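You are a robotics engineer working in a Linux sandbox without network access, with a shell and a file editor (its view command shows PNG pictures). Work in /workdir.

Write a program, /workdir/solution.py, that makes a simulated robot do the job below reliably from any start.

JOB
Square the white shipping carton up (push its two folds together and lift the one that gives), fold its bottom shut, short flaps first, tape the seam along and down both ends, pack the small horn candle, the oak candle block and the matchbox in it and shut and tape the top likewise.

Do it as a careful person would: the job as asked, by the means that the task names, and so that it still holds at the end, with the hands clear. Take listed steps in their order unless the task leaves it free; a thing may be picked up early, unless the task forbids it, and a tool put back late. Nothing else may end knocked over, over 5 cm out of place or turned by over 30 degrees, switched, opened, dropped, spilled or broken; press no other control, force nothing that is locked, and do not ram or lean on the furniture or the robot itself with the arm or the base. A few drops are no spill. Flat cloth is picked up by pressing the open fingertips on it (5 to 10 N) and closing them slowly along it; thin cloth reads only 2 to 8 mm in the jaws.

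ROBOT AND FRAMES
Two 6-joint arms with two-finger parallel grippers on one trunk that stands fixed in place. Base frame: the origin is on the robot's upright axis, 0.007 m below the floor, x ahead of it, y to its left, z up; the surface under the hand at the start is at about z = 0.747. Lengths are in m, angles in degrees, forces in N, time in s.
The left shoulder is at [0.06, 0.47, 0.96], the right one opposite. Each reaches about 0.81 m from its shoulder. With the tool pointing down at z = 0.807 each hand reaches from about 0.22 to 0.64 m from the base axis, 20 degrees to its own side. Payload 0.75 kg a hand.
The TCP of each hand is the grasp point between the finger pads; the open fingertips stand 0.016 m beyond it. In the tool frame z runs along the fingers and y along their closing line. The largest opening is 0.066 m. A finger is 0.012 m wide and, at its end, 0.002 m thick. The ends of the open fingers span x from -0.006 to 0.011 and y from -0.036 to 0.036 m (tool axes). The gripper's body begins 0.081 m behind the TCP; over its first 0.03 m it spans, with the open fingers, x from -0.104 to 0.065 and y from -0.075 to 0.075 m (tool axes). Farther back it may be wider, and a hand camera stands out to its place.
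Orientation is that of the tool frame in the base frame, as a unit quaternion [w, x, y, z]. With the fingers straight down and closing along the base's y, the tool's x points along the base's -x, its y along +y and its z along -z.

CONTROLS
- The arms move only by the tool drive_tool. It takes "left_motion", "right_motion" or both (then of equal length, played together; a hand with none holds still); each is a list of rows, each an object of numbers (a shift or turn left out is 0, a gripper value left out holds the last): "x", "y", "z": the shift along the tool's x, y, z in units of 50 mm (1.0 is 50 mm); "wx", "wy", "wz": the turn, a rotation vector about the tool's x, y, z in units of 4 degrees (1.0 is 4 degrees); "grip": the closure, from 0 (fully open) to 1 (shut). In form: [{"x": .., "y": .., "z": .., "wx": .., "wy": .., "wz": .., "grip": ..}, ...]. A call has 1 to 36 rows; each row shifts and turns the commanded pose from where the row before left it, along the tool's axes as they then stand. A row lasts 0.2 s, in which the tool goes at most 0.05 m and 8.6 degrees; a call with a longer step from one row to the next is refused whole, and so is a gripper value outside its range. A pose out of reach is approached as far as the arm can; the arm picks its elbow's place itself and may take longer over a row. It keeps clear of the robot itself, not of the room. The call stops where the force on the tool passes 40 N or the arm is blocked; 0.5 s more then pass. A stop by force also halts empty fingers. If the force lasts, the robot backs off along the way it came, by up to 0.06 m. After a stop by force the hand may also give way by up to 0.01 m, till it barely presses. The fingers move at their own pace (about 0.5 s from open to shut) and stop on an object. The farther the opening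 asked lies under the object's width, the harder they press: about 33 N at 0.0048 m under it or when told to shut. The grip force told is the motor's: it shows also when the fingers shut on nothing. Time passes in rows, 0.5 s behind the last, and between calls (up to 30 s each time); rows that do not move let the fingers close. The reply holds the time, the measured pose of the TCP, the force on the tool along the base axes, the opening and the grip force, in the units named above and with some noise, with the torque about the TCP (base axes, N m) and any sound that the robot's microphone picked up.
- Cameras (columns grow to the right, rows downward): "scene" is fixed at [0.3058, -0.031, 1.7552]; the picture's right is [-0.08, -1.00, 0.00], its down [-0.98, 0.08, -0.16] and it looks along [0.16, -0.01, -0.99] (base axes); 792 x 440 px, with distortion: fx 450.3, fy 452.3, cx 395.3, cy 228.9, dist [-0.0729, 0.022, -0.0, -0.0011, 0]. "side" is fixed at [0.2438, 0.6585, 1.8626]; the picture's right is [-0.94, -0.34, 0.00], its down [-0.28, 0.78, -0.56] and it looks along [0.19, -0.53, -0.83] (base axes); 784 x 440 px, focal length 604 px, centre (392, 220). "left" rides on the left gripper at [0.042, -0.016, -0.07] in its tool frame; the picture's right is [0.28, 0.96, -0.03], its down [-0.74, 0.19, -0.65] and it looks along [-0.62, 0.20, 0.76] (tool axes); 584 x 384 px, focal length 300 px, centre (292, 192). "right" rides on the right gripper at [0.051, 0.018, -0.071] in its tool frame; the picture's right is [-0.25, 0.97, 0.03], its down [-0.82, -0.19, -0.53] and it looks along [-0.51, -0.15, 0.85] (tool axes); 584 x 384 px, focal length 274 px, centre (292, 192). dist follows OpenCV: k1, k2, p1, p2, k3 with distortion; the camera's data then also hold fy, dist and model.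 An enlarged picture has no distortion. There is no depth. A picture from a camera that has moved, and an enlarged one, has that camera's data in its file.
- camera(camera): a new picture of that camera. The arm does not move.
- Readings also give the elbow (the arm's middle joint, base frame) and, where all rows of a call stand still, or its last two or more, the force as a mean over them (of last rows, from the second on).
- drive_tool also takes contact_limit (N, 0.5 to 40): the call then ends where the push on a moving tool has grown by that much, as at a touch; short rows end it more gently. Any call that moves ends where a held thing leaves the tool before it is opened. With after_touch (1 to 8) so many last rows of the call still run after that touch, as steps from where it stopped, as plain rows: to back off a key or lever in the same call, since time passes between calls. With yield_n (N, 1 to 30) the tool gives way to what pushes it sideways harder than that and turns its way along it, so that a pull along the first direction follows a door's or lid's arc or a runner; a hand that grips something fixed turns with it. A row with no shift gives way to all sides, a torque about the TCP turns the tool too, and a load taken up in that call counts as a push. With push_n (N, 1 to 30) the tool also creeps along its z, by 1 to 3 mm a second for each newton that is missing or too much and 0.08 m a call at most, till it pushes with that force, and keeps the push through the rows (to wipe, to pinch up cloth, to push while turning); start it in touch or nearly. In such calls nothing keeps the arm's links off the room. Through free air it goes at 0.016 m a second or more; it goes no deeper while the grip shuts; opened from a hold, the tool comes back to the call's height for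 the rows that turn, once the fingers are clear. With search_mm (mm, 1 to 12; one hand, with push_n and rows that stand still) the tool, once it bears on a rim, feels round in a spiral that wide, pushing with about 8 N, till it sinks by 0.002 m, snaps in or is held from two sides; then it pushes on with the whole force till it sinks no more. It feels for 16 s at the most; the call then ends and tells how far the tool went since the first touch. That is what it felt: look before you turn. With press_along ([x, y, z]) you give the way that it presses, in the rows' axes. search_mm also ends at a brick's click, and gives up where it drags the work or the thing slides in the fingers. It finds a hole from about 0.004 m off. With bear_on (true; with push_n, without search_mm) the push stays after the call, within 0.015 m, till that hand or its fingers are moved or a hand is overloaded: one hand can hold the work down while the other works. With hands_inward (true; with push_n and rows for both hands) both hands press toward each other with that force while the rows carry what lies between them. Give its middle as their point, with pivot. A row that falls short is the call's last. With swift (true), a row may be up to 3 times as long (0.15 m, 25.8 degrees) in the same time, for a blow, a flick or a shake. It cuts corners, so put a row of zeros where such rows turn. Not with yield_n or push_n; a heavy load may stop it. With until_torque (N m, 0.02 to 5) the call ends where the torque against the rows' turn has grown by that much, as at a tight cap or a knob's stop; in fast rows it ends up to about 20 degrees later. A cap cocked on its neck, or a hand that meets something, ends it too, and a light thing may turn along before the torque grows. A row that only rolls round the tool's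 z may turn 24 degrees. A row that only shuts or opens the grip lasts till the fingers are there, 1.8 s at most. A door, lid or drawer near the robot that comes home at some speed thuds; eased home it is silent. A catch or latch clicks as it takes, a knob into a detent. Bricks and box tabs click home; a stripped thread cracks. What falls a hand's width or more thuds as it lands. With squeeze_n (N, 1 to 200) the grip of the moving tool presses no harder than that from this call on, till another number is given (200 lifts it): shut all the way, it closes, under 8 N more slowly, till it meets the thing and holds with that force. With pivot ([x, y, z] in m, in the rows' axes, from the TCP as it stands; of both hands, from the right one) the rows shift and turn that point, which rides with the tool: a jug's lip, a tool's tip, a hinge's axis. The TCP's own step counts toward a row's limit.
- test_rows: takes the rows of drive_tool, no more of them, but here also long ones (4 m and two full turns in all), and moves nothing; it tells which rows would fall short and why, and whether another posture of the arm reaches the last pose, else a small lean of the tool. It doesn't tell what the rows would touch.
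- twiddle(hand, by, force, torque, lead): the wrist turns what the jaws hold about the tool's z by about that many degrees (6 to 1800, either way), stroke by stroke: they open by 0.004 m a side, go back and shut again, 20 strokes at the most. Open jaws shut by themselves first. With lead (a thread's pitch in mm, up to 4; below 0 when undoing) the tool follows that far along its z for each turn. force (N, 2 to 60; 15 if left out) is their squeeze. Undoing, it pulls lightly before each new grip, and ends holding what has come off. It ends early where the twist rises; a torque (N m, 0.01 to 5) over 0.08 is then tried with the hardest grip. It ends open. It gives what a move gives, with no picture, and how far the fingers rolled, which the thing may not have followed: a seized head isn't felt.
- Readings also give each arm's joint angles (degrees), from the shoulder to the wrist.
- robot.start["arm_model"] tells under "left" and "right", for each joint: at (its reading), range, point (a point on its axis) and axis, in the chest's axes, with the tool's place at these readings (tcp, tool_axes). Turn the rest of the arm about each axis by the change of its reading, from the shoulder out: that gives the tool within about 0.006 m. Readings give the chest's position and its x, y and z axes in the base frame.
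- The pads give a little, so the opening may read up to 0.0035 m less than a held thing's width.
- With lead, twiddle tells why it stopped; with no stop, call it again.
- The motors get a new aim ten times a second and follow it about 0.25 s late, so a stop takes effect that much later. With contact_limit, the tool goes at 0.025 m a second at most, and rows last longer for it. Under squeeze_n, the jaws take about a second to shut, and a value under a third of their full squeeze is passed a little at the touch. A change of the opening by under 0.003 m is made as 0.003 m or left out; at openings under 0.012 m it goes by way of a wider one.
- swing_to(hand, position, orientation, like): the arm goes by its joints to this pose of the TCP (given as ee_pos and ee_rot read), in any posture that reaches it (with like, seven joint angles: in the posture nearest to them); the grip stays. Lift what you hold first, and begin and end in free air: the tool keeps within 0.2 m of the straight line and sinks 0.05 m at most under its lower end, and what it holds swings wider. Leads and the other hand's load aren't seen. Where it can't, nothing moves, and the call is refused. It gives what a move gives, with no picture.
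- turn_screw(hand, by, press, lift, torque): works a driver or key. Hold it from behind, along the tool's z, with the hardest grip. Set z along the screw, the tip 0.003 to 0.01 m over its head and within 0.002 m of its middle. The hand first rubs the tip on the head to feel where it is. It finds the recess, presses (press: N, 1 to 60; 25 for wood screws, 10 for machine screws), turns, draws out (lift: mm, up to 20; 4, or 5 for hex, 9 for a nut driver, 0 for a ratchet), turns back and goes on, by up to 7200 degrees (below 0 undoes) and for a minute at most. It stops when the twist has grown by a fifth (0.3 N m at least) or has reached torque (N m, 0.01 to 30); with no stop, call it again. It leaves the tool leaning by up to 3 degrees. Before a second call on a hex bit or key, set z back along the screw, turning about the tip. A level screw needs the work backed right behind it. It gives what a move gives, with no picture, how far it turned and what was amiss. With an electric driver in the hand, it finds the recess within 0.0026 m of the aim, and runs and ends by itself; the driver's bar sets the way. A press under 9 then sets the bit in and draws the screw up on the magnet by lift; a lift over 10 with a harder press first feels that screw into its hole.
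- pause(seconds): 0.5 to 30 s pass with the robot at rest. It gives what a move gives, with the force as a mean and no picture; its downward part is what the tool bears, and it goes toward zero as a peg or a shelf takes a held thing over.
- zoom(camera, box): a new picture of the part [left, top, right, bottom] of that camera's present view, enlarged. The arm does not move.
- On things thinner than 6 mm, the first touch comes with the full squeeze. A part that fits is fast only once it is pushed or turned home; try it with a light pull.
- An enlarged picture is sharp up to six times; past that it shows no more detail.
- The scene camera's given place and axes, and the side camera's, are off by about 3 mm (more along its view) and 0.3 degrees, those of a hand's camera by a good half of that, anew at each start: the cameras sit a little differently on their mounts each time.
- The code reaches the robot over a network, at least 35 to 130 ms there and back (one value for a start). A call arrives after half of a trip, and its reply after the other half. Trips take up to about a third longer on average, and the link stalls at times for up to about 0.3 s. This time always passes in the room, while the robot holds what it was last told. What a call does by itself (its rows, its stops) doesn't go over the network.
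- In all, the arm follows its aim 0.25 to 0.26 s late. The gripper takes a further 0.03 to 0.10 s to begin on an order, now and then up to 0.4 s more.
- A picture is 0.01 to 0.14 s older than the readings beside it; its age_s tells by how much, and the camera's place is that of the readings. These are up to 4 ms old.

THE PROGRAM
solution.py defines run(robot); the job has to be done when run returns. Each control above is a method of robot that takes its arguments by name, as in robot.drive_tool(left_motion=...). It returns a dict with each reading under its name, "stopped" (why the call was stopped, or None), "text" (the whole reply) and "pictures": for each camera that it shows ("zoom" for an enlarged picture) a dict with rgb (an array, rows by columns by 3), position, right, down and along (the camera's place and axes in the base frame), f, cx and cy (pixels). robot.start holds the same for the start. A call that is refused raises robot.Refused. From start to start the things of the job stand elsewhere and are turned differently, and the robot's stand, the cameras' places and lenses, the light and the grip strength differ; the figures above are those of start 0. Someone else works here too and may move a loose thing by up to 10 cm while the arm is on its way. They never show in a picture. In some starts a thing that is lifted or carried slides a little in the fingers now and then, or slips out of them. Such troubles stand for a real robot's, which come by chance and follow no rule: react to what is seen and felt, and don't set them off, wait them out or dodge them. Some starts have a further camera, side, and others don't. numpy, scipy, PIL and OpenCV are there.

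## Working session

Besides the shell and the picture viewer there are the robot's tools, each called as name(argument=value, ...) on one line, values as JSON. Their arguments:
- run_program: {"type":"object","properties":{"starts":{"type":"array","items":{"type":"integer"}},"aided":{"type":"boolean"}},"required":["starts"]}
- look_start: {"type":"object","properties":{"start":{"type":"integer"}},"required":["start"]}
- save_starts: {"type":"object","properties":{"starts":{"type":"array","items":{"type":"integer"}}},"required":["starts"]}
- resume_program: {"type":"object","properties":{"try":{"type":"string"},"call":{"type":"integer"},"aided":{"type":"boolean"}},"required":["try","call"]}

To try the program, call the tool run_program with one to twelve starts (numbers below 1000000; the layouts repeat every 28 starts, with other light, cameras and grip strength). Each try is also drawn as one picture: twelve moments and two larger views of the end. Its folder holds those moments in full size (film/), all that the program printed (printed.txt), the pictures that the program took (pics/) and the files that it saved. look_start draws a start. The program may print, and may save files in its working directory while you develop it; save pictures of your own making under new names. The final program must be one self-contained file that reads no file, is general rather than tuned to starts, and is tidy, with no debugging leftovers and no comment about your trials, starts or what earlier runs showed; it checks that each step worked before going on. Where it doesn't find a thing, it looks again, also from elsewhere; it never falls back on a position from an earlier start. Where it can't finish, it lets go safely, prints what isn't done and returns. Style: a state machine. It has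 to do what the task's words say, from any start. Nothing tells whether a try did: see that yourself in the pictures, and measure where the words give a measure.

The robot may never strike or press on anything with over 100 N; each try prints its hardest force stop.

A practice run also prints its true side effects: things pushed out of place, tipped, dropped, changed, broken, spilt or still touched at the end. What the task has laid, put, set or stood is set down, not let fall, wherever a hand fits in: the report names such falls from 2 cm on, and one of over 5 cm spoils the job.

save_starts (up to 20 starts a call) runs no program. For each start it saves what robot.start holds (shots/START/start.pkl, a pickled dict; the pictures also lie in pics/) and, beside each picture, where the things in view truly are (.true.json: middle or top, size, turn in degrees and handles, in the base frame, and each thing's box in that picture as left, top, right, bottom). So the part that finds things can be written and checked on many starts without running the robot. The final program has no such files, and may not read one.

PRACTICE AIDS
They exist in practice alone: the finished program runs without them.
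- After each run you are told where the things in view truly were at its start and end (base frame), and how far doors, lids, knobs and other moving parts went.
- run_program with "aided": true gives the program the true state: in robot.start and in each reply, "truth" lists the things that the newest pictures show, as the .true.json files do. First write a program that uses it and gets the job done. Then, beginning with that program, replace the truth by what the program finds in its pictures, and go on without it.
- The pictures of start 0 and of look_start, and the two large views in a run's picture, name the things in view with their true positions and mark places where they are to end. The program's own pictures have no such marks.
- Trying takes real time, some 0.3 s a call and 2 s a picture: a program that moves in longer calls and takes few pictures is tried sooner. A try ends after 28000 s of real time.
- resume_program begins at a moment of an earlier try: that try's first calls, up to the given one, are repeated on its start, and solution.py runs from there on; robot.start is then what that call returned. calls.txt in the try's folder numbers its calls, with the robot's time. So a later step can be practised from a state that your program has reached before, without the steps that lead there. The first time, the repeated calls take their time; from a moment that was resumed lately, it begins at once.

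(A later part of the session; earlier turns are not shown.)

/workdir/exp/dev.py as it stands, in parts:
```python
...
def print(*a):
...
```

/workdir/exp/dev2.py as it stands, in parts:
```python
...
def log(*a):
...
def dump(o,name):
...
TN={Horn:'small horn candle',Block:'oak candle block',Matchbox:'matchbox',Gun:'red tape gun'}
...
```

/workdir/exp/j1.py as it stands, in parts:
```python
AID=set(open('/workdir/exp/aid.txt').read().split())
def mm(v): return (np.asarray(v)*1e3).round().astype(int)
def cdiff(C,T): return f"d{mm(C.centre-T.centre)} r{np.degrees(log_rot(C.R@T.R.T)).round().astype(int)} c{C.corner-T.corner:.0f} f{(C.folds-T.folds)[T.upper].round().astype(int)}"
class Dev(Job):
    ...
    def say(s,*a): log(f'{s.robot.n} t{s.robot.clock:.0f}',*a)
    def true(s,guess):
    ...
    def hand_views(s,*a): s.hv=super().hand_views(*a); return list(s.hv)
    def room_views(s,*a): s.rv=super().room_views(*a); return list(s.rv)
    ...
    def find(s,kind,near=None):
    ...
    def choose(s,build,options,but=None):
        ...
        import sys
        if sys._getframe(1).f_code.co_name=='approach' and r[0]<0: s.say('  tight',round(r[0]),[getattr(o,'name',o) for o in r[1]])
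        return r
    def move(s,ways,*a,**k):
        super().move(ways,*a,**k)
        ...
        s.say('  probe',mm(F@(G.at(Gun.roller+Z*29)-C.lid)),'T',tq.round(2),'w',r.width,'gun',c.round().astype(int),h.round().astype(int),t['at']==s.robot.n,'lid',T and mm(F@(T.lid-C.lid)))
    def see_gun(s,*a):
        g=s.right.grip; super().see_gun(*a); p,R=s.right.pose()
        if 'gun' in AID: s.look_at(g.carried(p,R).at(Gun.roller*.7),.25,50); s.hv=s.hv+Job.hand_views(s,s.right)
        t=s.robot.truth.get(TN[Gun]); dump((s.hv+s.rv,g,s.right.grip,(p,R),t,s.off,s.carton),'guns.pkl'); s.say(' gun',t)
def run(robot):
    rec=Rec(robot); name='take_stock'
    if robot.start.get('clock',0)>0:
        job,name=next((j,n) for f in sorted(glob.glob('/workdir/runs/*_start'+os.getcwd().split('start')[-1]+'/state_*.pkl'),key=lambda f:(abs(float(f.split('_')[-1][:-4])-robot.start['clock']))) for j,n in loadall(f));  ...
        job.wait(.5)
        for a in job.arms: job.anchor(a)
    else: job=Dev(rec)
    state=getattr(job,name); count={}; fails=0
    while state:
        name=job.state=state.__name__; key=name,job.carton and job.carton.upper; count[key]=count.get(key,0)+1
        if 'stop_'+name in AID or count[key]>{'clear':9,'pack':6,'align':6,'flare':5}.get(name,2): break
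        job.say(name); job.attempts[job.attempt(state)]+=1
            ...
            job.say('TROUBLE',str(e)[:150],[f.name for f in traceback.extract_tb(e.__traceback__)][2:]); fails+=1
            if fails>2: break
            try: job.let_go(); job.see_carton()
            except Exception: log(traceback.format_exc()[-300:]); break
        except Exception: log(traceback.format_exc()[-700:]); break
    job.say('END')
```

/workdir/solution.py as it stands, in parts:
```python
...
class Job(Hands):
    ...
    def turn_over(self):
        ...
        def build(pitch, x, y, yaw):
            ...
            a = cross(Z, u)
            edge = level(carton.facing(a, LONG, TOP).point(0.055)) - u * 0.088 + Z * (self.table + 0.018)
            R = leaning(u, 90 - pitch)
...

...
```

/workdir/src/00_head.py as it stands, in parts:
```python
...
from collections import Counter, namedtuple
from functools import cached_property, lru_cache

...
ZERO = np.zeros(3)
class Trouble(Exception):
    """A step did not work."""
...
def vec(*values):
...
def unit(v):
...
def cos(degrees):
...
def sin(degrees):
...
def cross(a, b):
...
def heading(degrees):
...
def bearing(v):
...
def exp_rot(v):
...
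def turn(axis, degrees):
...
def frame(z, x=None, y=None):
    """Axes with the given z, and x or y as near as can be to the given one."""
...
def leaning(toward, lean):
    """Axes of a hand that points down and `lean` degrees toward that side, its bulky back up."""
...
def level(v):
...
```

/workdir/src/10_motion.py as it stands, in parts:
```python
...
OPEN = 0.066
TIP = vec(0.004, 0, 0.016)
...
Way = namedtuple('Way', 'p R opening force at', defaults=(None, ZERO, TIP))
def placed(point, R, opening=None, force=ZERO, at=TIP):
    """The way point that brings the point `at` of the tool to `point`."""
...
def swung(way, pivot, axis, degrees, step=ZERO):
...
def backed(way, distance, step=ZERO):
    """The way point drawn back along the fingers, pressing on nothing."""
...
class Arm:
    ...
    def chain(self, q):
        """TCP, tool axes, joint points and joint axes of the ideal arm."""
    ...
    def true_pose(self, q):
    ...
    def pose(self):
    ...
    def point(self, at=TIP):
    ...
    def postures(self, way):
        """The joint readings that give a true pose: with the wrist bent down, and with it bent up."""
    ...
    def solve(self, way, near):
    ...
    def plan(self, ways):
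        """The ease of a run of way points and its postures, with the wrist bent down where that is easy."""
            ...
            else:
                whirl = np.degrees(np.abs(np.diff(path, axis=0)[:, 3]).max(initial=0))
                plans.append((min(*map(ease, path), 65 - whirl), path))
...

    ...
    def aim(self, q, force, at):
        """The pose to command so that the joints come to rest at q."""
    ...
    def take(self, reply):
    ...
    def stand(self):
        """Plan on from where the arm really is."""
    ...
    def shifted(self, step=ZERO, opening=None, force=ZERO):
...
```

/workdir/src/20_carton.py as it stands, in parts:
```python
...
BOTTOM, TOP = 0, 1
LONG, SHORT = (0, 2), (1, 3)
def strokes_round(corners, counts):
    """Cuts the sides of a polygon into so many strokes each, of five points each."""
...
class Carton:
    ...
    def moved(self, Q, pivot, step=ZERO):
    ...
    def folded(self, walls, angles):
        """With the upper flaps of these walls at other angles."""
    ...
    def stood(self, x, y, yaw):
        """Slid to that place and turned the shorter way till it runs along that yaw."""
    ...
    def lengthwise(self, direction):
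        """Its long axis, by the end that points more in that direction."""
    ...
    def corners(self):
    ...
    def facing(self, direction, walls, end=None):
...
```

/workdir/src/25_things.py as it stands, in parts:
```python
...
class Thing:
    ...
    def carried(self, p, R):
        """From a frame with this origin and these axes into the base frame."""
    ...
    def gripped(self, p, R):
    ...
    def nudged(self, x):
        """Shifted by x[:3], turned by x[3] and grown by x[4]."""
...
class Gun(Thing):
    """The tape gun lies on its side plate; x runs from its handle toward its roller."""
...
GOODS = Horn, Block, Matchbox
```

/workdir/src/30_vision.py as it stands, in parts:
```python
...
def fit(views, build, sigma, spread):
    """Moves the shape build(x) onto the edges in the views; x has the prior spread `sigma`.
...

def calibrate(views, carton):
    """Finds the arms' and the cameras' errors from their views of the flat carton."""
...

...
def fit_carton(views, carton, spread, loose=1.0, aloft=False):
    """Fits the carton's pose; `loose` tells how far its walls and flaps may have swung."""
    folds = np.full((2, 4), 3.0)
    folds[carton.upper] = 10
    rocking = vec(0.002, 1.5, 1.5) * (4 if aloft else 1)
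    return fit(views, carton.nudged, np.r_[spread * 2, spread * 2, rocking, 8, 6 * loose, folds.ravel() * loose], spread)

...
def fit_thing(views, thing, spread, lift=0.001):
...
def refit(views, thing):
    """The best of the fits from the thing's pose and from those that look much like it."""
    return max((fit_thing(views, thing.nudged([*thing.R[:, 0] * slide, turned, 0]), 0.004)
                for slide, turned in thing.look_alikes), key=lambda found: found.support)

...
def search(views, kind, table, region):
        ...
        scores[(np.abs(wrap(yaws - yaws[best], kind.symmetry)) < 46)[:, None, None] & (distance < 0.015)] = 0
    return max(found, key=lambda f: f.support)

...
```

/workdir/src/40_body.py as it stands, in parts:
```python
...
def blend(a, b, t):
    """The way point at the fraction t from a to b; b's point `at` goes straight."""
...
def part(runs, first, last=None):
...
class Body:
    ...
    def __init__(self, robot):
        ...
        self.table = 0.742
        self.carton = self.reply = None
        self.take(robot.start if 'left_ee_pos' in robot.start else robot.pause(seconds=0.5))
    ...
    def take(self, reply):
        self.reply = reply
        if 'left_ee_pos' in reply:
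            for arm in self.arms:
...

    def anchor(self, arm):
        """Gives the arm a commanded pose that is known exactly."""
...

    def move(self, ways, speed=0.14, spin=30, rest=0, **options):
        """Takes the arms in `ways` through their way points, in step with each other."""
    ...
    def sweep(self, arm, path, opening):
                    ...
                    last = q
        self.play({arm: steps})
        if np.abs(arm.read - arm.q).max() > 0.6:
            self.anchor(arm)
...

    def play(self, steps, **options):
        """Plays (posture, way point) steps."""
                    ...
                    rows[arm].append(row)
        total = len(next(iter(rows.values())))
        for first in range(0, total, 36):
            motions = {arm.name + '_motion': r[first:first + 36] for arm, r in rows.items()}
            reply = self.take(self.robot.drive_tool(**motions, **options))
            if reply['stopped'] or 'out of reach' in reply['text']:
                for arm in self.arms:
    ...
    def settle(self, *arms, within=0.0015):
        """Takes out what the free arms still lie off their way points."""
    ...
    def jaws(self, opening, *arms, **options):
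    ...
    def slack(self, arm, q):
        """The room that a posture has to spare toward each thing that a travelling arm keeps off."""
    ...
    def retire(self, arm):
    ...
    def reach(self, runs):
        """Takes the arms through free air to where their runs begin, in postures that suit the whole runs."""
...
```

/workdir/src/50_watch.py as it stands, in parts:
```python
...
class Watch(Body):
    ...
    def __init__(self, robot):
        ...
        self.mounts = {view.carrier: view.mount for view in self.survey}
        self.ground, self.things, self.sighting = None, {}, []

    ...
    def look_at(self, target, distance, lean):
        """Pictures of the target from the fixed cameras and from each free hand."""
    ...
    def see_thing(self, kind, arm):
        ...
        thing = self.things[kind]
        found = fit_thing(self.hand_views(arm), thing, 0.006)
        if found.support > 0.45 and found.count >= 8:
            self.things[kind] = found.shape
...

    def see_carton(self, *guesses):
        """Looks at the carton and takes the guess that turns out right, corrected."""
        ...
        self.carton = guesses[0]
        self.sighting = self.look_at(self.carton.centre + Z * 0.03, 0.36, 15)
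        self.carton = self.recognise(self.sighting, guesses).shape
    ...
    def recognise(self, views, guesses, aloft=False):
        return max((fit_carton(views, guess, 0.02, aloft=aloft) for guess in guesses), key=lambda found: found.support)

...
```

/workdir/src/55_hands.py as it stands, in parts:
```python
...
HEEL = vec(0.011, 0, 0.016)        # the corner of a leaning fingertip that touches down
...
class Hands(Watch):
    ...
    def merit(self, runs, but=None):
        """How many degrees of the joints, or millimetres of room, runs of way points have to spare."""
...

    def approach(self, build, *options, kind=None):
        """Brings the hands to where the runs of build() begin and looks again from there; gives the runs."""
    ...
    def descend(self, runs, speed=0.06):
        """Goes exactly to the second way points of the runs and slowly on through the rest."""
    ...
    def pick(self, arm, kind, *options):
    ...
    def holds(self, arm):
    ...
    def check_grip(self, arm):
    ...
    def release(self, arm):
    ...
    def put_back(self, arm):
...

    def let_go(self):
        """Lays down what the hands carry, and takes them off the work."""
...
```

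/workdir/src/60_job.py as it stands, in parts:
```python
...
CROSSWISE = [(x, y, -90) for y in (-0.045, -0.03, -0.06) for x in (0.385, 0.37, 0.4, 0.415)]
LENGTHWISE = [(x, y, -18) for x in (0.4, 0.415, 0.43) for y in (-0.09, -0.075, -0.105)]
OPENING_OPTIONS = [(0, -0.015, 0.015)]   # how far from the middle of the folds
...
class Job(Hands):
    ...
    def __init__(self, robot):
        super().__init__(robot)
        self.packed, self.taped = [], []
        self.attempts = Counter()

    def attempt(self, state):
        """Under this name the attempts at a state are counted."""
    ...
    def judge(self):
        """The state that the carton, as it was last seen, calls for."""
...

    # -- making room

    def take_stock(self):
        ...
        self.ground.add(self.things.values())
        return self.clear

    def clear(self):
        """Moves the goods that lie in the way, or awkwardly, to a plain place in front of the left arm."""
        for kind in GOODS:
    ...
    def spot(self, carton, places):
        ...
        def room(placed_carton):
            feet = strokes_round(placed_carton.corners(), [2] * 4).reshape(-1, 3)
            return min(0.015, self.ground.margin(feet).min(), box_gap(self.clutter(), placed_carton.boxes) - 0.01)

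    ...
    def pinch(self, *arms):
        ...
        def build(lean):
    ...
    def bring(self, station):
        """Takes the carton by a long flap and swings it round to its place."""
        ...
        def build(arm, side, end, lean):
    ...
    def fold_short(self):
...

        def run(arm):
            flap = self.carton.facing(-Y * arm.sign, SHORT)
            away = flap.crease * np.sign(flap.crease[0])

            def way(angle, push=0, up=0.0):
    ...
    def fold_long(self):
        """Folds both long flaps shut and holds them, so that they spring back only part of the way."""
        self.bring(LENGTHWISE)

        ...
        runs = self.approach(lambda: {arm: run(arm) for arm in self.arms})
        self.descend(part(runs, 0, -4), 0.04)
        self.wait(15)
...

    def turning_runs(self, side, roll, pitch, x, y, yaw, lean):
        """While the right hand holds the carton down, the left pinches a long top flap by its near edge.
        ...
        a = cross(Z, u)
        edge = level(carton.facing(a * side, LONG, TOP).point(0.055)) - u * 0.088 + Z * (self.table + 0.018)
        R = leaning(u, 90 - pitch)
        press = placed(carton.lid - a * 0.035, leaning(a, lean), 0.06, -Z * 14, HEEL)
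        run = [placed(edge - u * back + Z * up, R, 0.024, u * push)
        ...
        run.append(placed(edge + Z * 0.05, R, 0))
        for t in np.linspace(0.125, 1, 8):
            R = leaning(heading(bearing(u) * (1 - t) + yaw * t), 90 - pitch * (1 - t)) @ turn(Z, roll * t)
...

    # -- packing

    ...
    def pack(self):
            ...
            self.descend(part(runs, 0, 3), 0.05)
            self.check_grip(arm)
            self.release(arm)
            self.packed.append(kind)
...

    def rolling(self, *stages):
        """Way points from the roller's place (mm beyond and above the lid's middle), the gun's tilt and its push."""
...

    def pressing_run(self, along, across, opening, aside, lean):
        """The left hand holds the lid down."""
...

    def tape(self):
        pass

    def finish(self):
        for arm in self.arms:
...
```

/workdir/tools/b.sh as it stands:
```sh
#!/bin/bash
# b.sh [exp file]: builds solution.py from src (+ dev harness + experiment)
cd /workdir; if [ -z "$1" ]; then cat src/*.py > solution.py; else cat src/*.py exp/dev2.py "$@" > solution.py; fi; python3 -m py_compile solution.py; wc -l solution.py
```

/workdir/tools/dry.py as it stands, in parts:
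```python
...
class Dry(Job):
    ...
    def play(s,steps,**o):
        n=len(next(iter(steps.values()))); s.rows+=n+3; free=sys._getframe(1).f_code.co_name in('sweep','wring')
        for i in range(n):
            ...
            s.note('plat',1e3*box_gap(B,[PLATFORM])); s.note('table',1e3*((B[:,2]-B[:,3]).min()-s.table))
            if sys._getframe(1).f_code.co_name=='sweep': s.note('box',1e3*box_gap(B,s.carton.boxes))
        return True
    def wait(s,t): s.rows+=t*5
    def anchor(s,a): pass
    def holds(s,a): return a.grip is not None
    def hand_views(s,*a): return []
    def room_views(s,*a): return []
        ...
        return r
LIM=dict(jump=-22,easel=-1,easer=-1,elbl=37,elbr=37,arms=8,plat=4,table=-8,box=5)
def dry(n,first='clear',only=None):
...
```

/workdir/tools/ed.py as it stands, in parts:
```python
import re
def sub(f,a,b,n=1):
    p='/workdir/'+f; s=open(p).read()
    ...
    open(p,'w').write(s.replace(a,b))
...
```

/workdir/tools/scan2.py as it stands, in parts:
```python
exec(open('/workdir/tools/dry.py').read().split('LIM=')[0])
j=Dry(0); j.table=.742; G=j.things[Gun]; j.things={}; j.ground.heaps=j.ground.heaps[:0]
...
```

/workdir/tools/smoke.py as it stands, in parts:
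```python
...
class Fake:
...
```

```bash
cd /workdir && cat > /tmp/e1.py <<'EOF'
exec(open('/workdir/tools/ed.py').read())
sub(J,"LENGTHWISE = [(x, y, -18) for x in (0.4, 0.415, 0.43) for y in (-0.09, -0.075, -0.105)]",
      "ASLANT = [(x, y, -40) for x in (0.405, 0.415, 0.425) for y in (-0.085, -0.07, -0.1)]")
sub(J,"self.bring(LENGTHWISE)","self.bring(ASLANT)")
sub(J,"""            feet = strokes_round(placed_carton.corners(), [2] * 4).reshape(-1, 3)
""","""            feet = np.array([flap.hinge + flap.crease * k for flap in map(placed_carton.flap, LONG) for k in (-0.03, 0.03)])
""")
between(J,"""        def run(arm):
            flap = self.carton.facing(-Y * arm.sign, LONG)

            def way(angle, push=0, out""","        self.descend(part(runs, 0, -4), 0.04)","""        def run(arm, aside, opening):
            flap = self.carton.facing(-Y * arm.sign, LONG)

            def way(angle, push=0, out=0.0, up=0.0):
                normal = flap.normal(angle)
                R = leaning(turn(Z, aside) @ -flap.out, np.interp(angle, (-20, 10), (70, 55)))
                return placed(flap.point(0.06, angle) + normal * 0.003 + flap.out * out + Z * up, R, opening, -normal * push, HEEL)

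            return ([way(flap.angle, 0, 0.05, 0.06), way(flap.angle, 0, 0.02, 0.005), way(flap.angle)]
                    + [way(angle, 5) for angle in np.linspace(flap.angle + 5, 90, 8)] + [way(90, 10)]
                    + [way(70), way(50), way(30), way(30, 0, 0.06, 0.04)])

        runs = self.approach(lambda left, right: {self.left: run(self.left, left, 0.016), self.right: run(self.right, right, 0.06)},
                             (10, 20, 30, 38), (0,))
""")
sub(J,"def turning_runs(self, side, roll, pitch, x, y, yaw, lean):","def turning_runs(self, pitch, dip, x, yaw):")
sub(J,"carton.facing(a * side, LONG, TOP)","carton.facing(a, LONG, TOP)")
sub(J,"leaning(a, lean), 0.06, -Z * 14","leaning(a, 20), 0.06, -Z * 14")
between(J,"        for t in np.linspace(0.125, 1, 8):","    # -- packing",'''        place = vec(x, -0.04, 0)
        for t in np.linspace(0.125, 1, 8):
            R = leaning(heading(bearing(u) * (1 - t) + yaw * t), 90 - pitch * (1 - t)) @ turn(Z, -180 * t)
            run.append(placed(level(carton.centre) * (1 - t) + place * t + Z * (self.table + 0.17 + 0.08 * t * (1 - t)), R, 0, at=middle))
        u, a = heading(yaw), heading(yaw + 90)
        foot = place + Z * self.table - a * 0.077 + u * 0.114
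        run += [placed(foot + turn(a, pitch * (1 - t)) @ (Z * 0.163 - u * 0.202), leaning(u, 90 - dip * t), 0)
                for t in np.linspace(0, 1, 5)]
        return {self.right: [backed(press, 0, Z * 0.06), backed(press, 0, Z * 0.015), press, press], self.left: run}

    def turn_over(self):
        left, right = self.arms
        runs = self.approach(self.turning_runs, (30, 36, 42), (12, 20, 28), (0.42, 0.44), (-20, -12))
        self.descend(part(runs, 0, 4), 0.03)
        self.pinch(left)
        self.move({right: [right.shifted(), backed(right.way, 0.06, Z * 0.03)], left: left.shifted()})
        self.retire(right)
        self.move({left: runs[left][4]}, 0.06)
        self.move({left: runs[left][5:-5]}, spin=25)
        self.move({left: runs[left][-5:]}, 0.05)
        u, carton = unit(level(left.way.R[:, 2])), self.carton
        centre = left.point() + u * 0.088 + cross(Z, u) * 0.077
        goal = carton.moved(turn(carton.R[:, 0], 180), carton.centre).stood(*centre[:2], bearing(u))
        self.jaws(0.02, left)
        self.move({left: [left.shifted(Z * 0.03 - u * 0.03), left.shifted(Z * 0.1 - u * 0.03)]}, 0.08)
        self.see_carton(goal, carton)
        return self.judge()

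''')
between(J,"    def rolling(self","    def pressing_run",'''    def rolling(self, x, z, tilt, force=ZERO):
        """The way point with the roller so many mm beyond and above the lid's middle, and the gun so tilted."""
        u, grip = self.carton.lengthwise(X), self.right.grip
        gun = frame(cross(u, Z), x=-Z * cos(tilt) - u * sin(tilt))
        return placed(self.carton.lid + (u * x + Z * z) / 1000, gun @ grip.R.T, 0, force, grip.at(Gun.roller + Z * 29))

    def stroke(self, via, start, end):
        """The roller comes by way of `via`, is pressed on, rolls from start to end and is lifted."""
        side = 0 if start[1] > 0 else np.sign(start[0])
        force = -6.8 * side * self.carton.lengthwise(X) if side else -10 * Z
        off = vec(13 * side, 0 if side else 12, 0)
        return [self.rolling(*via), self.rolling(*start + off), self.rolling(*start), self.rolling(*start, force),
                self.rolling(*end, force), self.rolling(*end + off)]

    def outward_run(self, steep, tilt):
        """Up the far wall and along the far part of the seam. Tilted so, the gun does not pry the jaws open."""
        return {self.right: self.stroke((150, 60, steep - 12), (126, -58, steep), (126, -8, steep))
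                + self.stroke((132, 24, steep - 10), (101, 12, tilt + 4), (35, 12, tilt))}

    def homeward_run(self, steep, tilt, depth):
        """Along the rest of the seam, down the near wall, and off over the blade."""
        return {self.right: self.stroke((50, 32, tilt), (55, 12, tilt), (-101, 12, tilt))
                + self.stroke((-132, 24, steep + 20), (-126, -8, steep), (-126, -depth, steep))
                + [self.rolling(-165, 0, -50), self.rolling(-160, 70, -45), self.rolling(-120, 110, -45)]}

''')
between(J,"    def tape(self):","    def finish(self):",'''    def lay(self, run):
        """Rolls two strokes, each again and harder till the tape is heard to come off the roll."""
        arm = self.right
        for stroke in (run[:6], run[6:12]):
            self.move({arm: stroke[:2]}, 0.08)
            self.settle(arm)
            for harder in 0.85 + 0.15 * self.attempts[self.attempt(self.tape)] + vec(0, 0.25, 0.5):
                self.move({arm: [way._replace(force=way.force * harder) for way in stroke[1:]]}, 0.04)
                if 'rip' in self.heard:
                    break

    def tape(self):
        """Lays one strip over the carton from the far wall to the near one."""
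        left, right = self.arms
        self.pick(right, Gun, (0, 5, -5, 10, -10), [Gun.lean])
        outward = self.choose(self.outward_run, [(48, 44, 40, 35, 28), (0, -6, 6, 12)])[1]
        self.reach({right: [self.rolling(70, 100, 25)] + self.outward_run(*outward)[right]})
        self.see_gun(right)
        self.descend(self.approach(self.pressing_run, [-0.04], [0], [OPEN], (12, 22, 0, 30), (42, 34, 50)), 0.04)
        left.busy = True
        ajar, self.carton = self.carton, self.carton.folded(range(4), 90)
        self.lay(self.outward_run(*outward)[right])

        self.move({left: left.shifted(Z * 0.04 - self.carton.lengthwise(X) * 0.03)}, 0.05)
        runs = self.easiest(self.pressing_run, [-0.02], [0.056], [0.03], (90, 78, 66, 55), (55, 65))
        self.reach(runs)
        self.move(runs, 0.06)
        run = self.easiest(self.homeward_run, (-74, -70, -66, -62, -56), (-14, -20, -26, -32), (58, 48))[right]
        self.wring(right, run)
        self.lay(run)
        self.move({right: run[12:]}, 0.08)

        self.move({left: [left.shifted(), backed(left.way, 0.05, Z * 0.04)]})
        left.busy = False
        self.put_back(right)
        self.see_carton(self.carton, ajar)
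        self.taped.append(self.carton.upper)
        return self.judge()

''')
sub(N,"    def approach(self, build,",'''    def easiest(self, build, *options):
        return build(*self.choose(build, options)[1])

    def approach(self, build,''')
# body
between(B,"    def anchor(self, arm):","    def move(self",'''    def swing(self, arm, q):
        """Goes to a posture close by, by the joints; tells whether the robot did so."""
        p, R = arm.aim(q, ZERO, TIP)
        x, y, z, w = Rotation.from_matrix(R).as_quat()
        try:
            self.take(self.robot.swing_to(
                hand=arm.name, position=p.tolist(), orientation=[float(v) for v in (w, x, y, z)],
                like=np.insert(np.degrees(q), 2, 0).tolist()))
        except self.robot.Refused:
            return False
        arm.command = p, R
        return True

    def anchor(self, arm):
        """Gives the arm a commanded pose that is known exactly."""
        arm.stand()
        if not self.swing(arm, arm.q):
            arm.command = arm.read_pose

''')
between(B,"""        self.play({arm: steps})
        if np.abs(arm.read""","    def play(self",'''        self.follow(arm, steps)

    def wring(self, arm, run):
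        """Turns the wrist over into the posture for a run, while the point `at` goes straight to where that begins."""
        path, at = arm.plan(run)[1], run[0].at
        if not path:
            raise Trouble('the work is out of reach')
        steps, q = [], arm.q
        for t in np.linspace(0, 1, 8 + int(np.abs(path[0] - arm.q).max() / 0.15))[1:]:
            target = blend(arm.way, run[0], min(1, 3 * t))
            q = np.r_[q[:3], (arm.q + (path[0] - arm.q) * t)[3:]]
            for _ in range(4):
                p, R = arm.true_pose(q)
                point, (joints, axes) = p + R @ at, arm.chain(q)[2:]
                q[:3] += np.linalg.solve(np.cross(axes[:3], point - joints[:3]).T, target.p + target.R @ at - point)
            steps.append((q, Way(*arm.true_pose(q), at=at)))
        self.follow(arm, steps)

    def follow(self, arm, steps):
        """Plays steps in free air, and swings by the joints over those with a straight wrist."""
        def straight(i):
            return abs(steps[i][0][4]) < 0.1 and i < len(steps) - 1

        for skipped, group in itertools.groupby(range(len(steps)), straight):
            group = list(group)
            if not skipped:
                if group[0]:
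                    self.swing(arm, steps[group[0]][0])
                self.play({arm: [steps[i] for i in group]})
        if np.abs(arm.read - arm.q).max() > 0.6:
            self.anchor(arm)
            raise Trouble('the %s arm took another posture' % arm.name)

''')
sub(B,"""        total = len(next(iter(rows.values())))
        for first in range(0, total, 36):""","""        self.heard = ''
        for first in range(0, len(next(iter(rows.values()))), 36):""")
sub(B,"""            if reply['stopped'] or 'out of reach'""","""            self.heard += reply['text'].partition('heard:')[2].split('\\n')[0]
            if reply['stopped'] or 'out of reach'""")
sub(B,"self.carton = self.reply = None","self.carton, self.heard = None, ''")
sub(B,"        self.reply = reply\n","")
# watch
sub(W,"""        found = fit_thing(self.hand_views(arm), thing, 0.006)
""","""        views = self.hand_views(arm)
        found = best_fit(fit_thing(views, thing.nudged([*thing.R[:, 1] * aside, 0, 0]), 0.005) for aside in (0, 0.008, -0.008))
""")
sub(W,"    def see_carton(self, *guesses):",'''    def see_gun(self, arm):
        """Finds how the gun sits in the jaws."""
        self.check_grip(arm)
        gun = arm.grip.carried(*arm.pose())
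        views = self.look_at(gun.at(Gun.roller * 0.7), 0.25, 50)

        def slid(start):
            return fit(views, lambda x: Gun(gun.centre + gun.R @ (start + x[:3]), gun.R @ exp_rot(np.radians(x[3:]))),
                       [0.006, 0.001, 0.005, 1, 4, 3], 0.006)

        found = best_fit(slid(start * 0.008) for start in (ZERO, X, -X, Z, -Z))
        if found.support > 0.38:
            arm.grip = found.shape.gripped(*arm.pose())

    def see_carton(self, *guesses):'''.replace("        self.check_grip(arm)\n",""))
sub(W,"self.carton.centre + Z * 0.03, 0.36, 15","self.carton.centre + Z * 0.015, 0.36, 15")
sub(W,"max((fit_carton(views, guess, 0.02, aloft=aloft) for guess in guesses), key=lambda found: found.support)","best_fit(fit_carton(views, guess, 0.02, aloft=aloft) for guess in guesses)")
sub(V,"def calibrate(views",'''def best_fit(fits):
    return max(fits, key=lambda found: found.support)


def calibrate(views''')
sub(V,"""    return max((fit_thing(views, thing.nudged([*thing.R[:, 0] * slide, turned, 0]), 0.004)
                for slide, turned in thing.look_alikes), key=lambda found: found.support)""","""    return best_fit(fit_thing(views, thing.nudged([*thing.R[:, 0] * slide, turned, 0]), 0.004) for slide, turned in thing.look_alikes)""")
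sub(V,"return max(found, key=lambda f: f.support)","return best_fit(found)")
sub(V,"""    folds[carton.upper] = 10
""","""    folds[carton.upper] = 10
    folds[carton.folds.min(axis=1) > 80] = 0.3
""")
# dev
between('exp/j1.py',"    def see_gun(s,*a):","def run(robot):","""    def see_gun(s,*a):
        g=s.right.grip; super().see_gun(*a); p,R=s.right.pose()
        t=s.robot.truth.get(TN[Gun]); dump((s.hv+s.rv,g,s.right.grip,(p,R),t,s.off,s.carton),'guns.pkl'); n=s.right.grip
        s.say(' gun seen',mm((n.centre-g.centre)@g.R),'roller',mm((n.at(Gun.roller)-g.at(Gun.roller))@g.R),t and s.gunerr(t))
    def gunerr(s,t):
        G=s.right.grip.carried(*s.right.pose())
        return [((vec(*p)+s.off-G.centre)@G.R*1e3-l).round().astype(int).tolist() for p,l in((t['centre'],(42,17,29)),(t['handles'][0],(-53,0,29)))]
    def swing(s,arm,q):
        ok=super().swing(arm,q)
        if not ok: s.say('  swing refused')
        return ok
""")
between('exp/j1.py',"    def move(s,ways,*a,**k):","    def see_gun","""    def lay(s,run):
        super().lay(run)
        if 'probe' in AID:
            s.room_views(s.carton.lid,.25); t=s.robot.truth.get(TN[Gun]); T=s.true(s.carton)
            s.say('  probe w',s.right.width,round(s.right.squeeze),t and s.gunerr(t),T and cdiff(T,s.carton))
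""")
sub('tools/dry.py',"    def anchor(s,a): pass","    def anchor(s,a): pass\n    def see_gun(s,a): pass\n    def swing(s,a,q): a.q=a.read=q; s.worst.setdefault('opt',[]).append('sw')")
sub('tools/dry.py',"in('sweep','wring')","=='follow'; s.heard='rip'")
sub('tools/dry.py',"if sys._getframe(1).f_code.co_name=='sweep'","if sys._getframe(2).f_code.co_name in('sweep','wring')")
sub('tools/dry.py',"co_name=='approach'","co_name in('approach','easiest','tape')")
EOF
python3 /tmp/e1.py && python3 tools/dry.py 5 | tr '|' '\n'
```

```text
5 827 s clear {} [(10, -8, 25, 0)] 
 clear {} [(7, 270, 40, 0)] 
 clear {} [(4, 0, 25, -14)] 
 clear {} [(9, 0, 25, 0)] 
 clear {}  
 align {jump: -99} [(12,), shove [ 0.43 -0.14] -89] 
 align {jump: -99} [(20,), shove [ 0.46 -0.14] -89] 
 align {}  
 open_up {} [(5, 0)] 
 stand_up {} [(8, 25, 0)] 
 square {} [(1, 12)] 
 fold_short {} [(18,)] 
 fold_long {jump: -66, easer: -8, easel: -11, elbl: 27} [(14, right, 1, 1, 0), (-15, 20, 0)] 
 tape {} [(7, 0, 38), sw, (8, 48, 0), sw, (19, -0.04, 0, 0.066, 12, 42), (7, -0.02, 0.056, 0.03, 78, 65), (8, -74, -20, 58), sw, sw] 
 turn_over {} [(-3, 42, 12, 0.42, -20), sw, sw] 
 flare {jump: -24} [(7, 0.03, 0)] 
 flare {} [(7, right, 1, 1, 24), sw, sw, (28, 0, 0)] 
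 flare {}  
 pack {} [(18, -8, 25)] 
 pack {} [(8, 0, 15)] 
 pack {} [(13, 0, 25)] 
 pack {}  
 fold_short {} [(22,)] 
 fold_long {easer: -2} [(8, right, 1, 1, 12), sw, sw, (-2, 20, 0), sw, sw] 
 tape {} [(7, 0, 38), sw, (12, 48, 0), sw, (8, -0.04, 0, 0.066, 12, 42), (8, -0.02, 0.056, 0.03, 78, 55), (10, -66, -20, 48), sw, sw] 
 finish {} 
```

```bash
cd /workdir && cat > /tmp/e1.py <<'EOF'
exec(open('/workdir/tools/ed.py').read())
between(J,"    def fold_long(self):","        self.descend(part(runs, 0, -4), 0.04)",'''    def folding_run(self, arm, nearer, aside, lean, opening):
        flap = self.carton.facing(-Y * arm.sign, LONG)
        toward = turn(Z, aside) @ -flap.out

        def way(angle, push=0, back=0.0, up=0.0):
            normal = flap.normal(angle)
            point = flap.point(0.06, angle) - self.carton.lengthwise(X) * nearer + normal * 0.003 - toward * back + Z * up
            return placed(point, leaning(toward, np.interp(angle, (-20, 10), (70, lean))), opening, -normal * push, HEEL)

        return ([way(flap.angle, 0, 0.04, 0.05), way(flap.angle, 0, 0.02, 0.005), way(flap.angle)]
                + [way(angle, 5) for angle in np.linspace(flap.angle + 5, 90, 8)] + [way(90, 10)]
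                + [way(70), way(50), way(35), way(35, 0, 0.03, 0.03)])

    def fold_long(self):
        """Folds both long flaps shut and holds them, so that they spring back only part of the way."""
        left, right = self.arms
        self.bring(ASLANT)
        runs = self.approach(lambda nearer, aside, lean: {left: self.folding_run(left, nearer, aside, 55, 0.016),
                                                          right: self.folding_run(right, nearer, 0, lean, 0.06)},
                             (0.02, 0.04), (15, 25, 35), (62, 68))
''')
EOF
python3 /tmp/e1.py; cat > /tmp/s3.py <<'EOF'
__name__='x'; exec(open('/workdir/tools/scan2.py').read())
j.right.grip=None
for arm,opts in ((j.left,[(.02,.04),(10,20,30,40),(45,55,65),[.016]]),(j.right,[(.02,.04),(-20,0,20),(45,55,65,70),[.06]])):
  for o in itertools.product(*opts):
    r=[]
    for st in ((.405,-.085,-40),(.425,-.07,-43),(.41,-.1,-37)):
      for low in (0,1):
        mk(*st,low,.74); j.carton=j.carton.folded(LONG,-21*low)
        r.append(round(j.merit({arm:j.folding_run(arm,*o)})))
    if min(r)>-6: print(arm.name,o,r)
EOF
python3 /tmp/s3.py | tr -d ','
```

```text
left (0.02 20 55 0.016) [15 14 0 9 15 13]
left (0.02 20 65 0.016) [18 12 5 9 18 12]
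left (0.02 30 45 0.016) [18 19 10 17 16 17]
left (0.02 30 55 0.016) [25 19 20 17 23 18]
left (0.02 30 65 0.016) [24 18 22 15 23 17]
left (0.02 40 45 0.016) [27 23 21 21 24 21]
left (0.02 40 55 0.016) [29 23 27 21 26 22]
left (0.02 40 65 0.016) [29 22 27 20 26 21]
left (0.04 20 45 0.016) [17 19 7 14 15 17]
left (0.04 20 55 0.016) [23 18 12 14 22 17]
left (0.04 20 65 0.016) [23 16 16 13 22 15]
left (0.04 30 45 0.016) [27 23 20 21 25 21]
left (0.04 30 55 0.016) [29 23 26 20 27 21]
left (0.04 30 65 0.016) [28 21 25 18 27 20]
left (0.04 40 45 0.016) [31 25 29 25 30 23]
left (0.04 40 55 0.016) [28 25 31 24 25 21]
left (0.04 40 65 0.016) [30 24 30 23 26 23]
right (0.02 -20 45 0.06) [16 7 19 12 11 6]
right (0.02 -20 55 0.06) [15 7 18 12 10 12]
right (0.02 -20 65 0.06) [22 7 24 12 17 17]
right (0.02 -20 70 0.06) [19 21 24 9 13 17]
right (0.02 0 70 0.06) [0 15 3 20 3 14]
right (0.02 20 45 0.06) [14 7 12 7 18 11]
right (0.02 20 55 0.06) [13 7 10 12 19 11]
right (0.02 20 65 0.06) [20 7 16 24 26 11]
right (0.02 20 70 0.06) [17 21 16 24 21 7]
right (0.04 -20 45 0.06) [18 10 21 14 13 8]
right (0.04 -20 55 0.06) [18 10 20 14 13 15]
right (0.04 -20 65 0.06) [25 10 26 14 20 18]
right (0.04 -20 70 0.06) [21 6 26 11 15 18]
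right (0.04 0 65 0.06) [-2 16 3 16 -5 14]
right (0.04 0 70 0.06) [2 16 6 21 0 14]
right (0.04 20 45 0.06) [12 7 9 5 16 9]
right (0.04 20 55 0.06) [11 13 8 10 16 9]
right (0.04 20 65 0.06) [17 20 13 22 23 9]
right (0.04 20 70 0.06) [14 20 13 23 18 21]
```

```bash
cd /workdir && cat > /tmp/e1.py <<'EOF'
exec(open('/workdir/tools/ed.py').read())
sub(J,"def folding_run(self, arm, nearer, aside, lean, opening):","def folding_run(self, arm, aside):")
sub(J,"* nearer + normal * 0.003 - toward","* 0.02 + normal * 0.003 - toward")
sub(J,"(70, lean))), opening,","(70, 60))), 0,")
between(J,"""        left, right = self.arms
        self.bring(ASLANT)""","        self.descend(part(runs, 0, -4), 0.04)","""        self.bring(ASLANT)
        runs = self.approach(lambda *asides: {arm: self.folding_run(arm, aside) for arm, aside in zip(self.arms, asides)},
                             (28, 38), (-20, 20))
""")
sub(J,"(30, 36, 42), (12, 20, 28), (0.42, 0.44), (-20, -12))","(30, 36, 42, 47), (12, 20, 28), (0.42, 0.44), (-20, -12))")
sub('tools/dry.py',"; s.worst.setdefault('opt',[]).append('sw')","")
EOF
python3 /tmp/e1.py; cat tools/dryall.sh; time bash tools/dryall.sh 2>&1 | sed 's/align {jump: -99} \[([0-9-]*,), shove [^|]*| //g' | cut -c1-420
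```

```text
cd /workdir; python3 tools/dry.py `seq 0 13` > /tmp/a.txt 2>&1 & python3 tools/dry.py `seq 14 27` > /tmp/b.txt 2>&1; wait
cat /tmp/a.txt /tmp/b.txt | sed -E 's/(align|clear) \{jump: -99\} \[[^]]*\] -?[0-9]+\]( \|)?//g' | grep -vE '^[0-9]+ [0-9]+ s *$' | cut -c1-300
0 786 s flare {jump: -23} [(9, 0.03, 0)]
1 809 s   flare {jump: -24} [(7, 0.03, 0)]
2 754 s flare {jump: -24} [(7, 0.03, 0)]
3 806 s flare {jump: -24} [(9, 0.03, 0)]
4 436 s   turn_over FAIL the left hand cannot reach [ 0.391 -0.115  1.015] [(5, 42, 12, 0.42, -20)] L411
5 829 s   flare {jump: -24} [(7, 0.03, 0)]
6 813 s   flare {jump: -24} [(9, 0.03, 0)]
7 787 s align {plat: 0, jump: -99} [(-3,), shove [ 0.47 -0.14] -87] | flare {jump: -24} [(7, 0.03, 0)]
8 790 s  flare {jump: -24} [(6, 0.03, 0)]
9 775 s flare {jump: -24} [(5, 0.03, 0)]
10 801 s  flare {jump: -24} [(8, 0.03, 0)]
11 824 s  flare {jump: -24} [(7, 0.03, 0)]
12 842 s   flare {jump: -24} [(6, 0.03, 0)]
13 821 s flare {jump: -24} [(9, 0.03, 0)]
14 812 s  flare {jump: -24} [(5, 0.03, 0)]
15 838 s   flare {jump: -24} [(6, 0.03, 0)]
16 385 s   turn_over FAIL the left hand cannot reach [ 0.358 -0.103  1.01 ] [(15, 30, 12, 0.42, -20)] L411
17 429 s     turn_over FAIL the left hand cannot reach [ 0.358 -0.103  1.002] [(14, 30, 12, 0.42, -20)] L411
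18 805 s  stand_up {plat: 3} [(0, 30, 0)] | flare {jump: -24} [(6, 0.03, 0)]
19 804 s  flare {jump: -24} [(6, 0.03, 0)]
20 788 s  flare {jump: -24} [(4, 0.03, 0)]
21 788 s stand_up {jump: -25} [(10, 30, 0)] | flare {jump: -24} [(9, 0.03, 0)]
22 374 s turn_over FAIL the left hand cannot reach [ 0.358 -0.103  1.008] [(14, 30, 12, 0.42, -20)] L411
23 796 s flare {jump: -23} [(9, 0.03, 0)]
24 814 s   flare {jump: -23} [(9, 0.03, 0)]
25 760 s flare {jump: -24} [(7, 0.03, 0)]
26 796 s   flare {jump: -24} [(5, 0.03, 0)]
27 836 s   flare {jump: -24} [(9, 0.03, 0)]
real	1m17.468s
user	2m32.442s
sys	0m0.227s
```

```bash
cd /workdir && python3 - <<'EOF'
exec(open('/workdir/tools/ed.py').read())
sub(M,"np.diff(path, axis=0)[:, 3])","np.diff(path, axis=0)[:, 3::2])")
sub('tools/dry.py',"jump=-22","jump=-26")
EOF
python3 tools/dry.py 4 16 22 | sed -E 's/(align|clear) \{jump: -99\} \[[^]]*\] -?[0-9]+\]( \|)?//g'; echo "carton probe" > exp/aid.txt; tools/b.sh exp/j1.py && python3 tools/smoke.py 3 | tail -5
```

```text
4 409 s   turn_over FAIL the work is out of reach [(-90, 30, 12, 0.42, -20)] L404
16 355 s   turn_over FAIL the work is out of reach [(-90, 30, 12, 0.42, -20)] L404
22 344 s turn_over FAIL the work is out of reach [(-90, 30, 12, 0.42, -20)] L404
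2246 solution.py
335 t552   tight -90 [30, 12, 0.42, -20]
335 t552 TROUBLE the work is out of reach ['approach']
348 t561  see [405 -85 872] y-40 th88 [90 90 90 90  0  0  0  0] 0.90/300 
348 t561 END
```

```bash
cd /workdir && cat > /tmp/s3.py <<'EOF'
__name__='x'; exec(open('/workdir/tools/scan2.py').read())
j.right.grip=None
mk(.405,-.085,-40,0,.735)
run=j.turning_runs(30,12,.42,-20)[j.left]
for w in run: print([np.degrees(q).round().astype(int)[2:] for q in j.left.postures(w)], w.p.round(3))
EOF
python3 /tmp/s3.py | tr -d ',' | sed 's/array//g'
```

```text
[([ 126 -145   36  162]) ([126  35 -36 -18])] [0.342 0.069 0.834]
[([ 122 -151   42  168]) ([122  29 -42 -12])] [0.349 0.062 0.776]
[([ 118 -151   42  169]) ([118  29 -42 -11])] [0.359 0.054 0.764]
[([ 112 -151   38  166]) ([112  29 -38 -14])] [0.38  0.036 0.764]
[([ 115 -146   32  161]) ([115  34 -32 -19])] [0.38  0.036 0.814]
[([113  47 -39  -3])] [0.345 0.009 0.827]
[([ 105 -122   45 -166]) ([105  58 -45  14])] [ 0.319 -0.031  0.824]
[([  94 -112   48 -152]) ([ 94  68 -48  28])] [ 0.303 -0.076  0.837]
[([  82 -105   52 -140]) ([ 82  75 -52  40])] [ 0.3   -0.114  0.865]
[([  72 -100   55 -125]) ([ 72  80 -55  55])] [ 0.305 -0.138  0.902]
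[([  67  -99   57 -108]) ([ 67  81 -57  72])] [ 0.317 -0.144  0.944]
[([  69 -102   60  -85]) ([ 69  78 -60  95])] [ 0.33  -0.128  0.981]
[([  78 -106   63  -58]) ([ 78  74 -63 122])] [ 0.343 -0.094  1.006]
[([  66 -108   58  121]) ([ 66  72 -58 -59])] [ 0.398 -0.114  0.981]
[([  73 -105   60  122]) ([ 73  75 -60 -58])] [ 0.369 -0.103  0.968]
[([  78 -103   61  124]) ([ 78  77 -61 -56])] [ 0.343 -0.094  0.95 ]
[([  82 -100   62  126]) ([ 82  80 -62 -54])] [ 0.318 -0.085  0.929]
[([ 85 -98  62 128]) ([ 85  82 -62 -52])] [ 0.297 -0.077  0.905]
```

```bash
cd /workdir && python3 - <<'EOF'
exec(open('/workdir/tools/ed.py').read())
sub(J,"leaning(u, 90 - dip * t), 0)","leaning(u, 90 - dip * t) @ turn(Z, 180), 0)")
EOF
for n in 4 5 22 27 9; do python3 tools/dry.py $n | tr '|' '\n' | grep -E "turn_over|FAIL"; done; tools/b.sh exp/j1.py && python3 tools/smoke.py 3 | tail -3
```

```text
 turn_over {} [(5, 42, 20, 0.42, -20)] 
 turn_over {} [(3, 47, 28, 0.42, -20)] 
 turn_over {plat: 3} [(4, 30, 12, 0.44, -12)] 
 turn_over {plat: 3} [(4, 30, 12, 0.44, -12)] 
 turn_over {} [(13, 30, 28, 0.42, -20)] 
2246 solution.py
636 t1034 finish
638 t1039 END
```

```bash
cd /workdir && cat > /tmp/e1.py <<'EOF'
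exec(open('/workdir/tools/ed.py').read())
sub(J,"(30, 36, 42, 47), (12, 20, 28), (0.42, 0.44), (-20, -12))","(30, 36, 42, 47), (28, 20), (0.42, 0.44), (-20, -12))")
sub(H,"from functools import","from contextlib import suppress\nfrom functools import")
between(N,"    def let_go(self):",None,'''    def withdraw(self, arm):
        """Takes a hand a little way off the work, along its fingers if it can."""
        def run(back, up, lean):
            way = backed(arm.way, back, Z * up)
            return {arm: [swung(way, way.p, cross(way.p - arm.shoulder, Z), lean)]}

        if self.slack(arm, arm.q).min() < -0.005:
            self.move(self.easiest(run, (0,) if arm.grip else (0.045, 0.02, 0), (0.05,) if arm.grip else (0.025, 0.05), (0, 8, 16)), 0.06)

    def let_go(self):
        """Sets down what the hands hold and takes them off the work."""
        for arm in self.arms:
            self.anchor(arm)
        pinching = [arm for arm in self.arms if arm.grip is None and arm.squeeze > 8 and 0.001 < arm.width < 0.007]
        if pinching:
            with suppress(Trouble):
                self.move({arm: arm.shifted(-Z * 0.09) for arm in pinching}, 0.025, contact_limit=7)
        for arm in sorted(self.arms, key=self.holds, reverse=True):
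            if not self.holds(arm):
                if arm.grip:
                    self.lost[type(arm.grip)] = level(arm.point()) + Z * self.table
                with suppress(Trouble):
                    self.release(arm)
            with suppress(Trouble):
                self.withdraw(arm)
        for arm in self.arms:
            if self.holds(arm):
                self.put_back(arm)
''')
sub(W,"self.ground, self.things, self.sighting = None, {}, []","self.ground, self.sighting = None, []\n        self.things, self.lost = {}, {}   # by their kinds: where things lie, and where they left a hand")
sub(J,"        self.packed, self.taped = [], []\n","        self.packed, self.taped, self.cleared = [], [], False\n")
sub(J,"""        carton = self.carton
        if abs(carton.R[2, 2]) < 0.9:""","""        carton = self.carton
        if len(self.things) + len(self.packed) <= len(GOODS):
            return self.take_stock
        if not self.cleared:
            return self.clear
        if abs(carton.R[2, 2]) < 0.9:""")
sub(J,"""                return self.clear
        return self.align
""","""                return self.clear
        self.cleared = True
        return self.align
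""")
sub(J,"    # -- making room\n",'''    def recover(self):
        """After a mishap, frees the hands and looks how things stand."""
        self.let_go()
        if self.ground:
            self.see_carton()
        for kind in list(self.lost):
            self.find(kind, self.lost[kind])
            del self.lost[kind]
        return self.judge()

    # -- making room
''')
between('exp/j1.py',"            if fails>2: break","        except Exception: log(traceback.format_exc()[-700","            if fails>4: break\n            state=job.recover\n")
sub('exp/j1.py',"'flare':5}.get(name,2)","'flare':6,'recover':5}.get(name,3)")
EOF
python3 /tmp/e1.py; tools/b.sh exp/j1.py && python3 tools/smoke.py 3 | tail -2
```

```text
2279 solution.py
642 t1046 END
```

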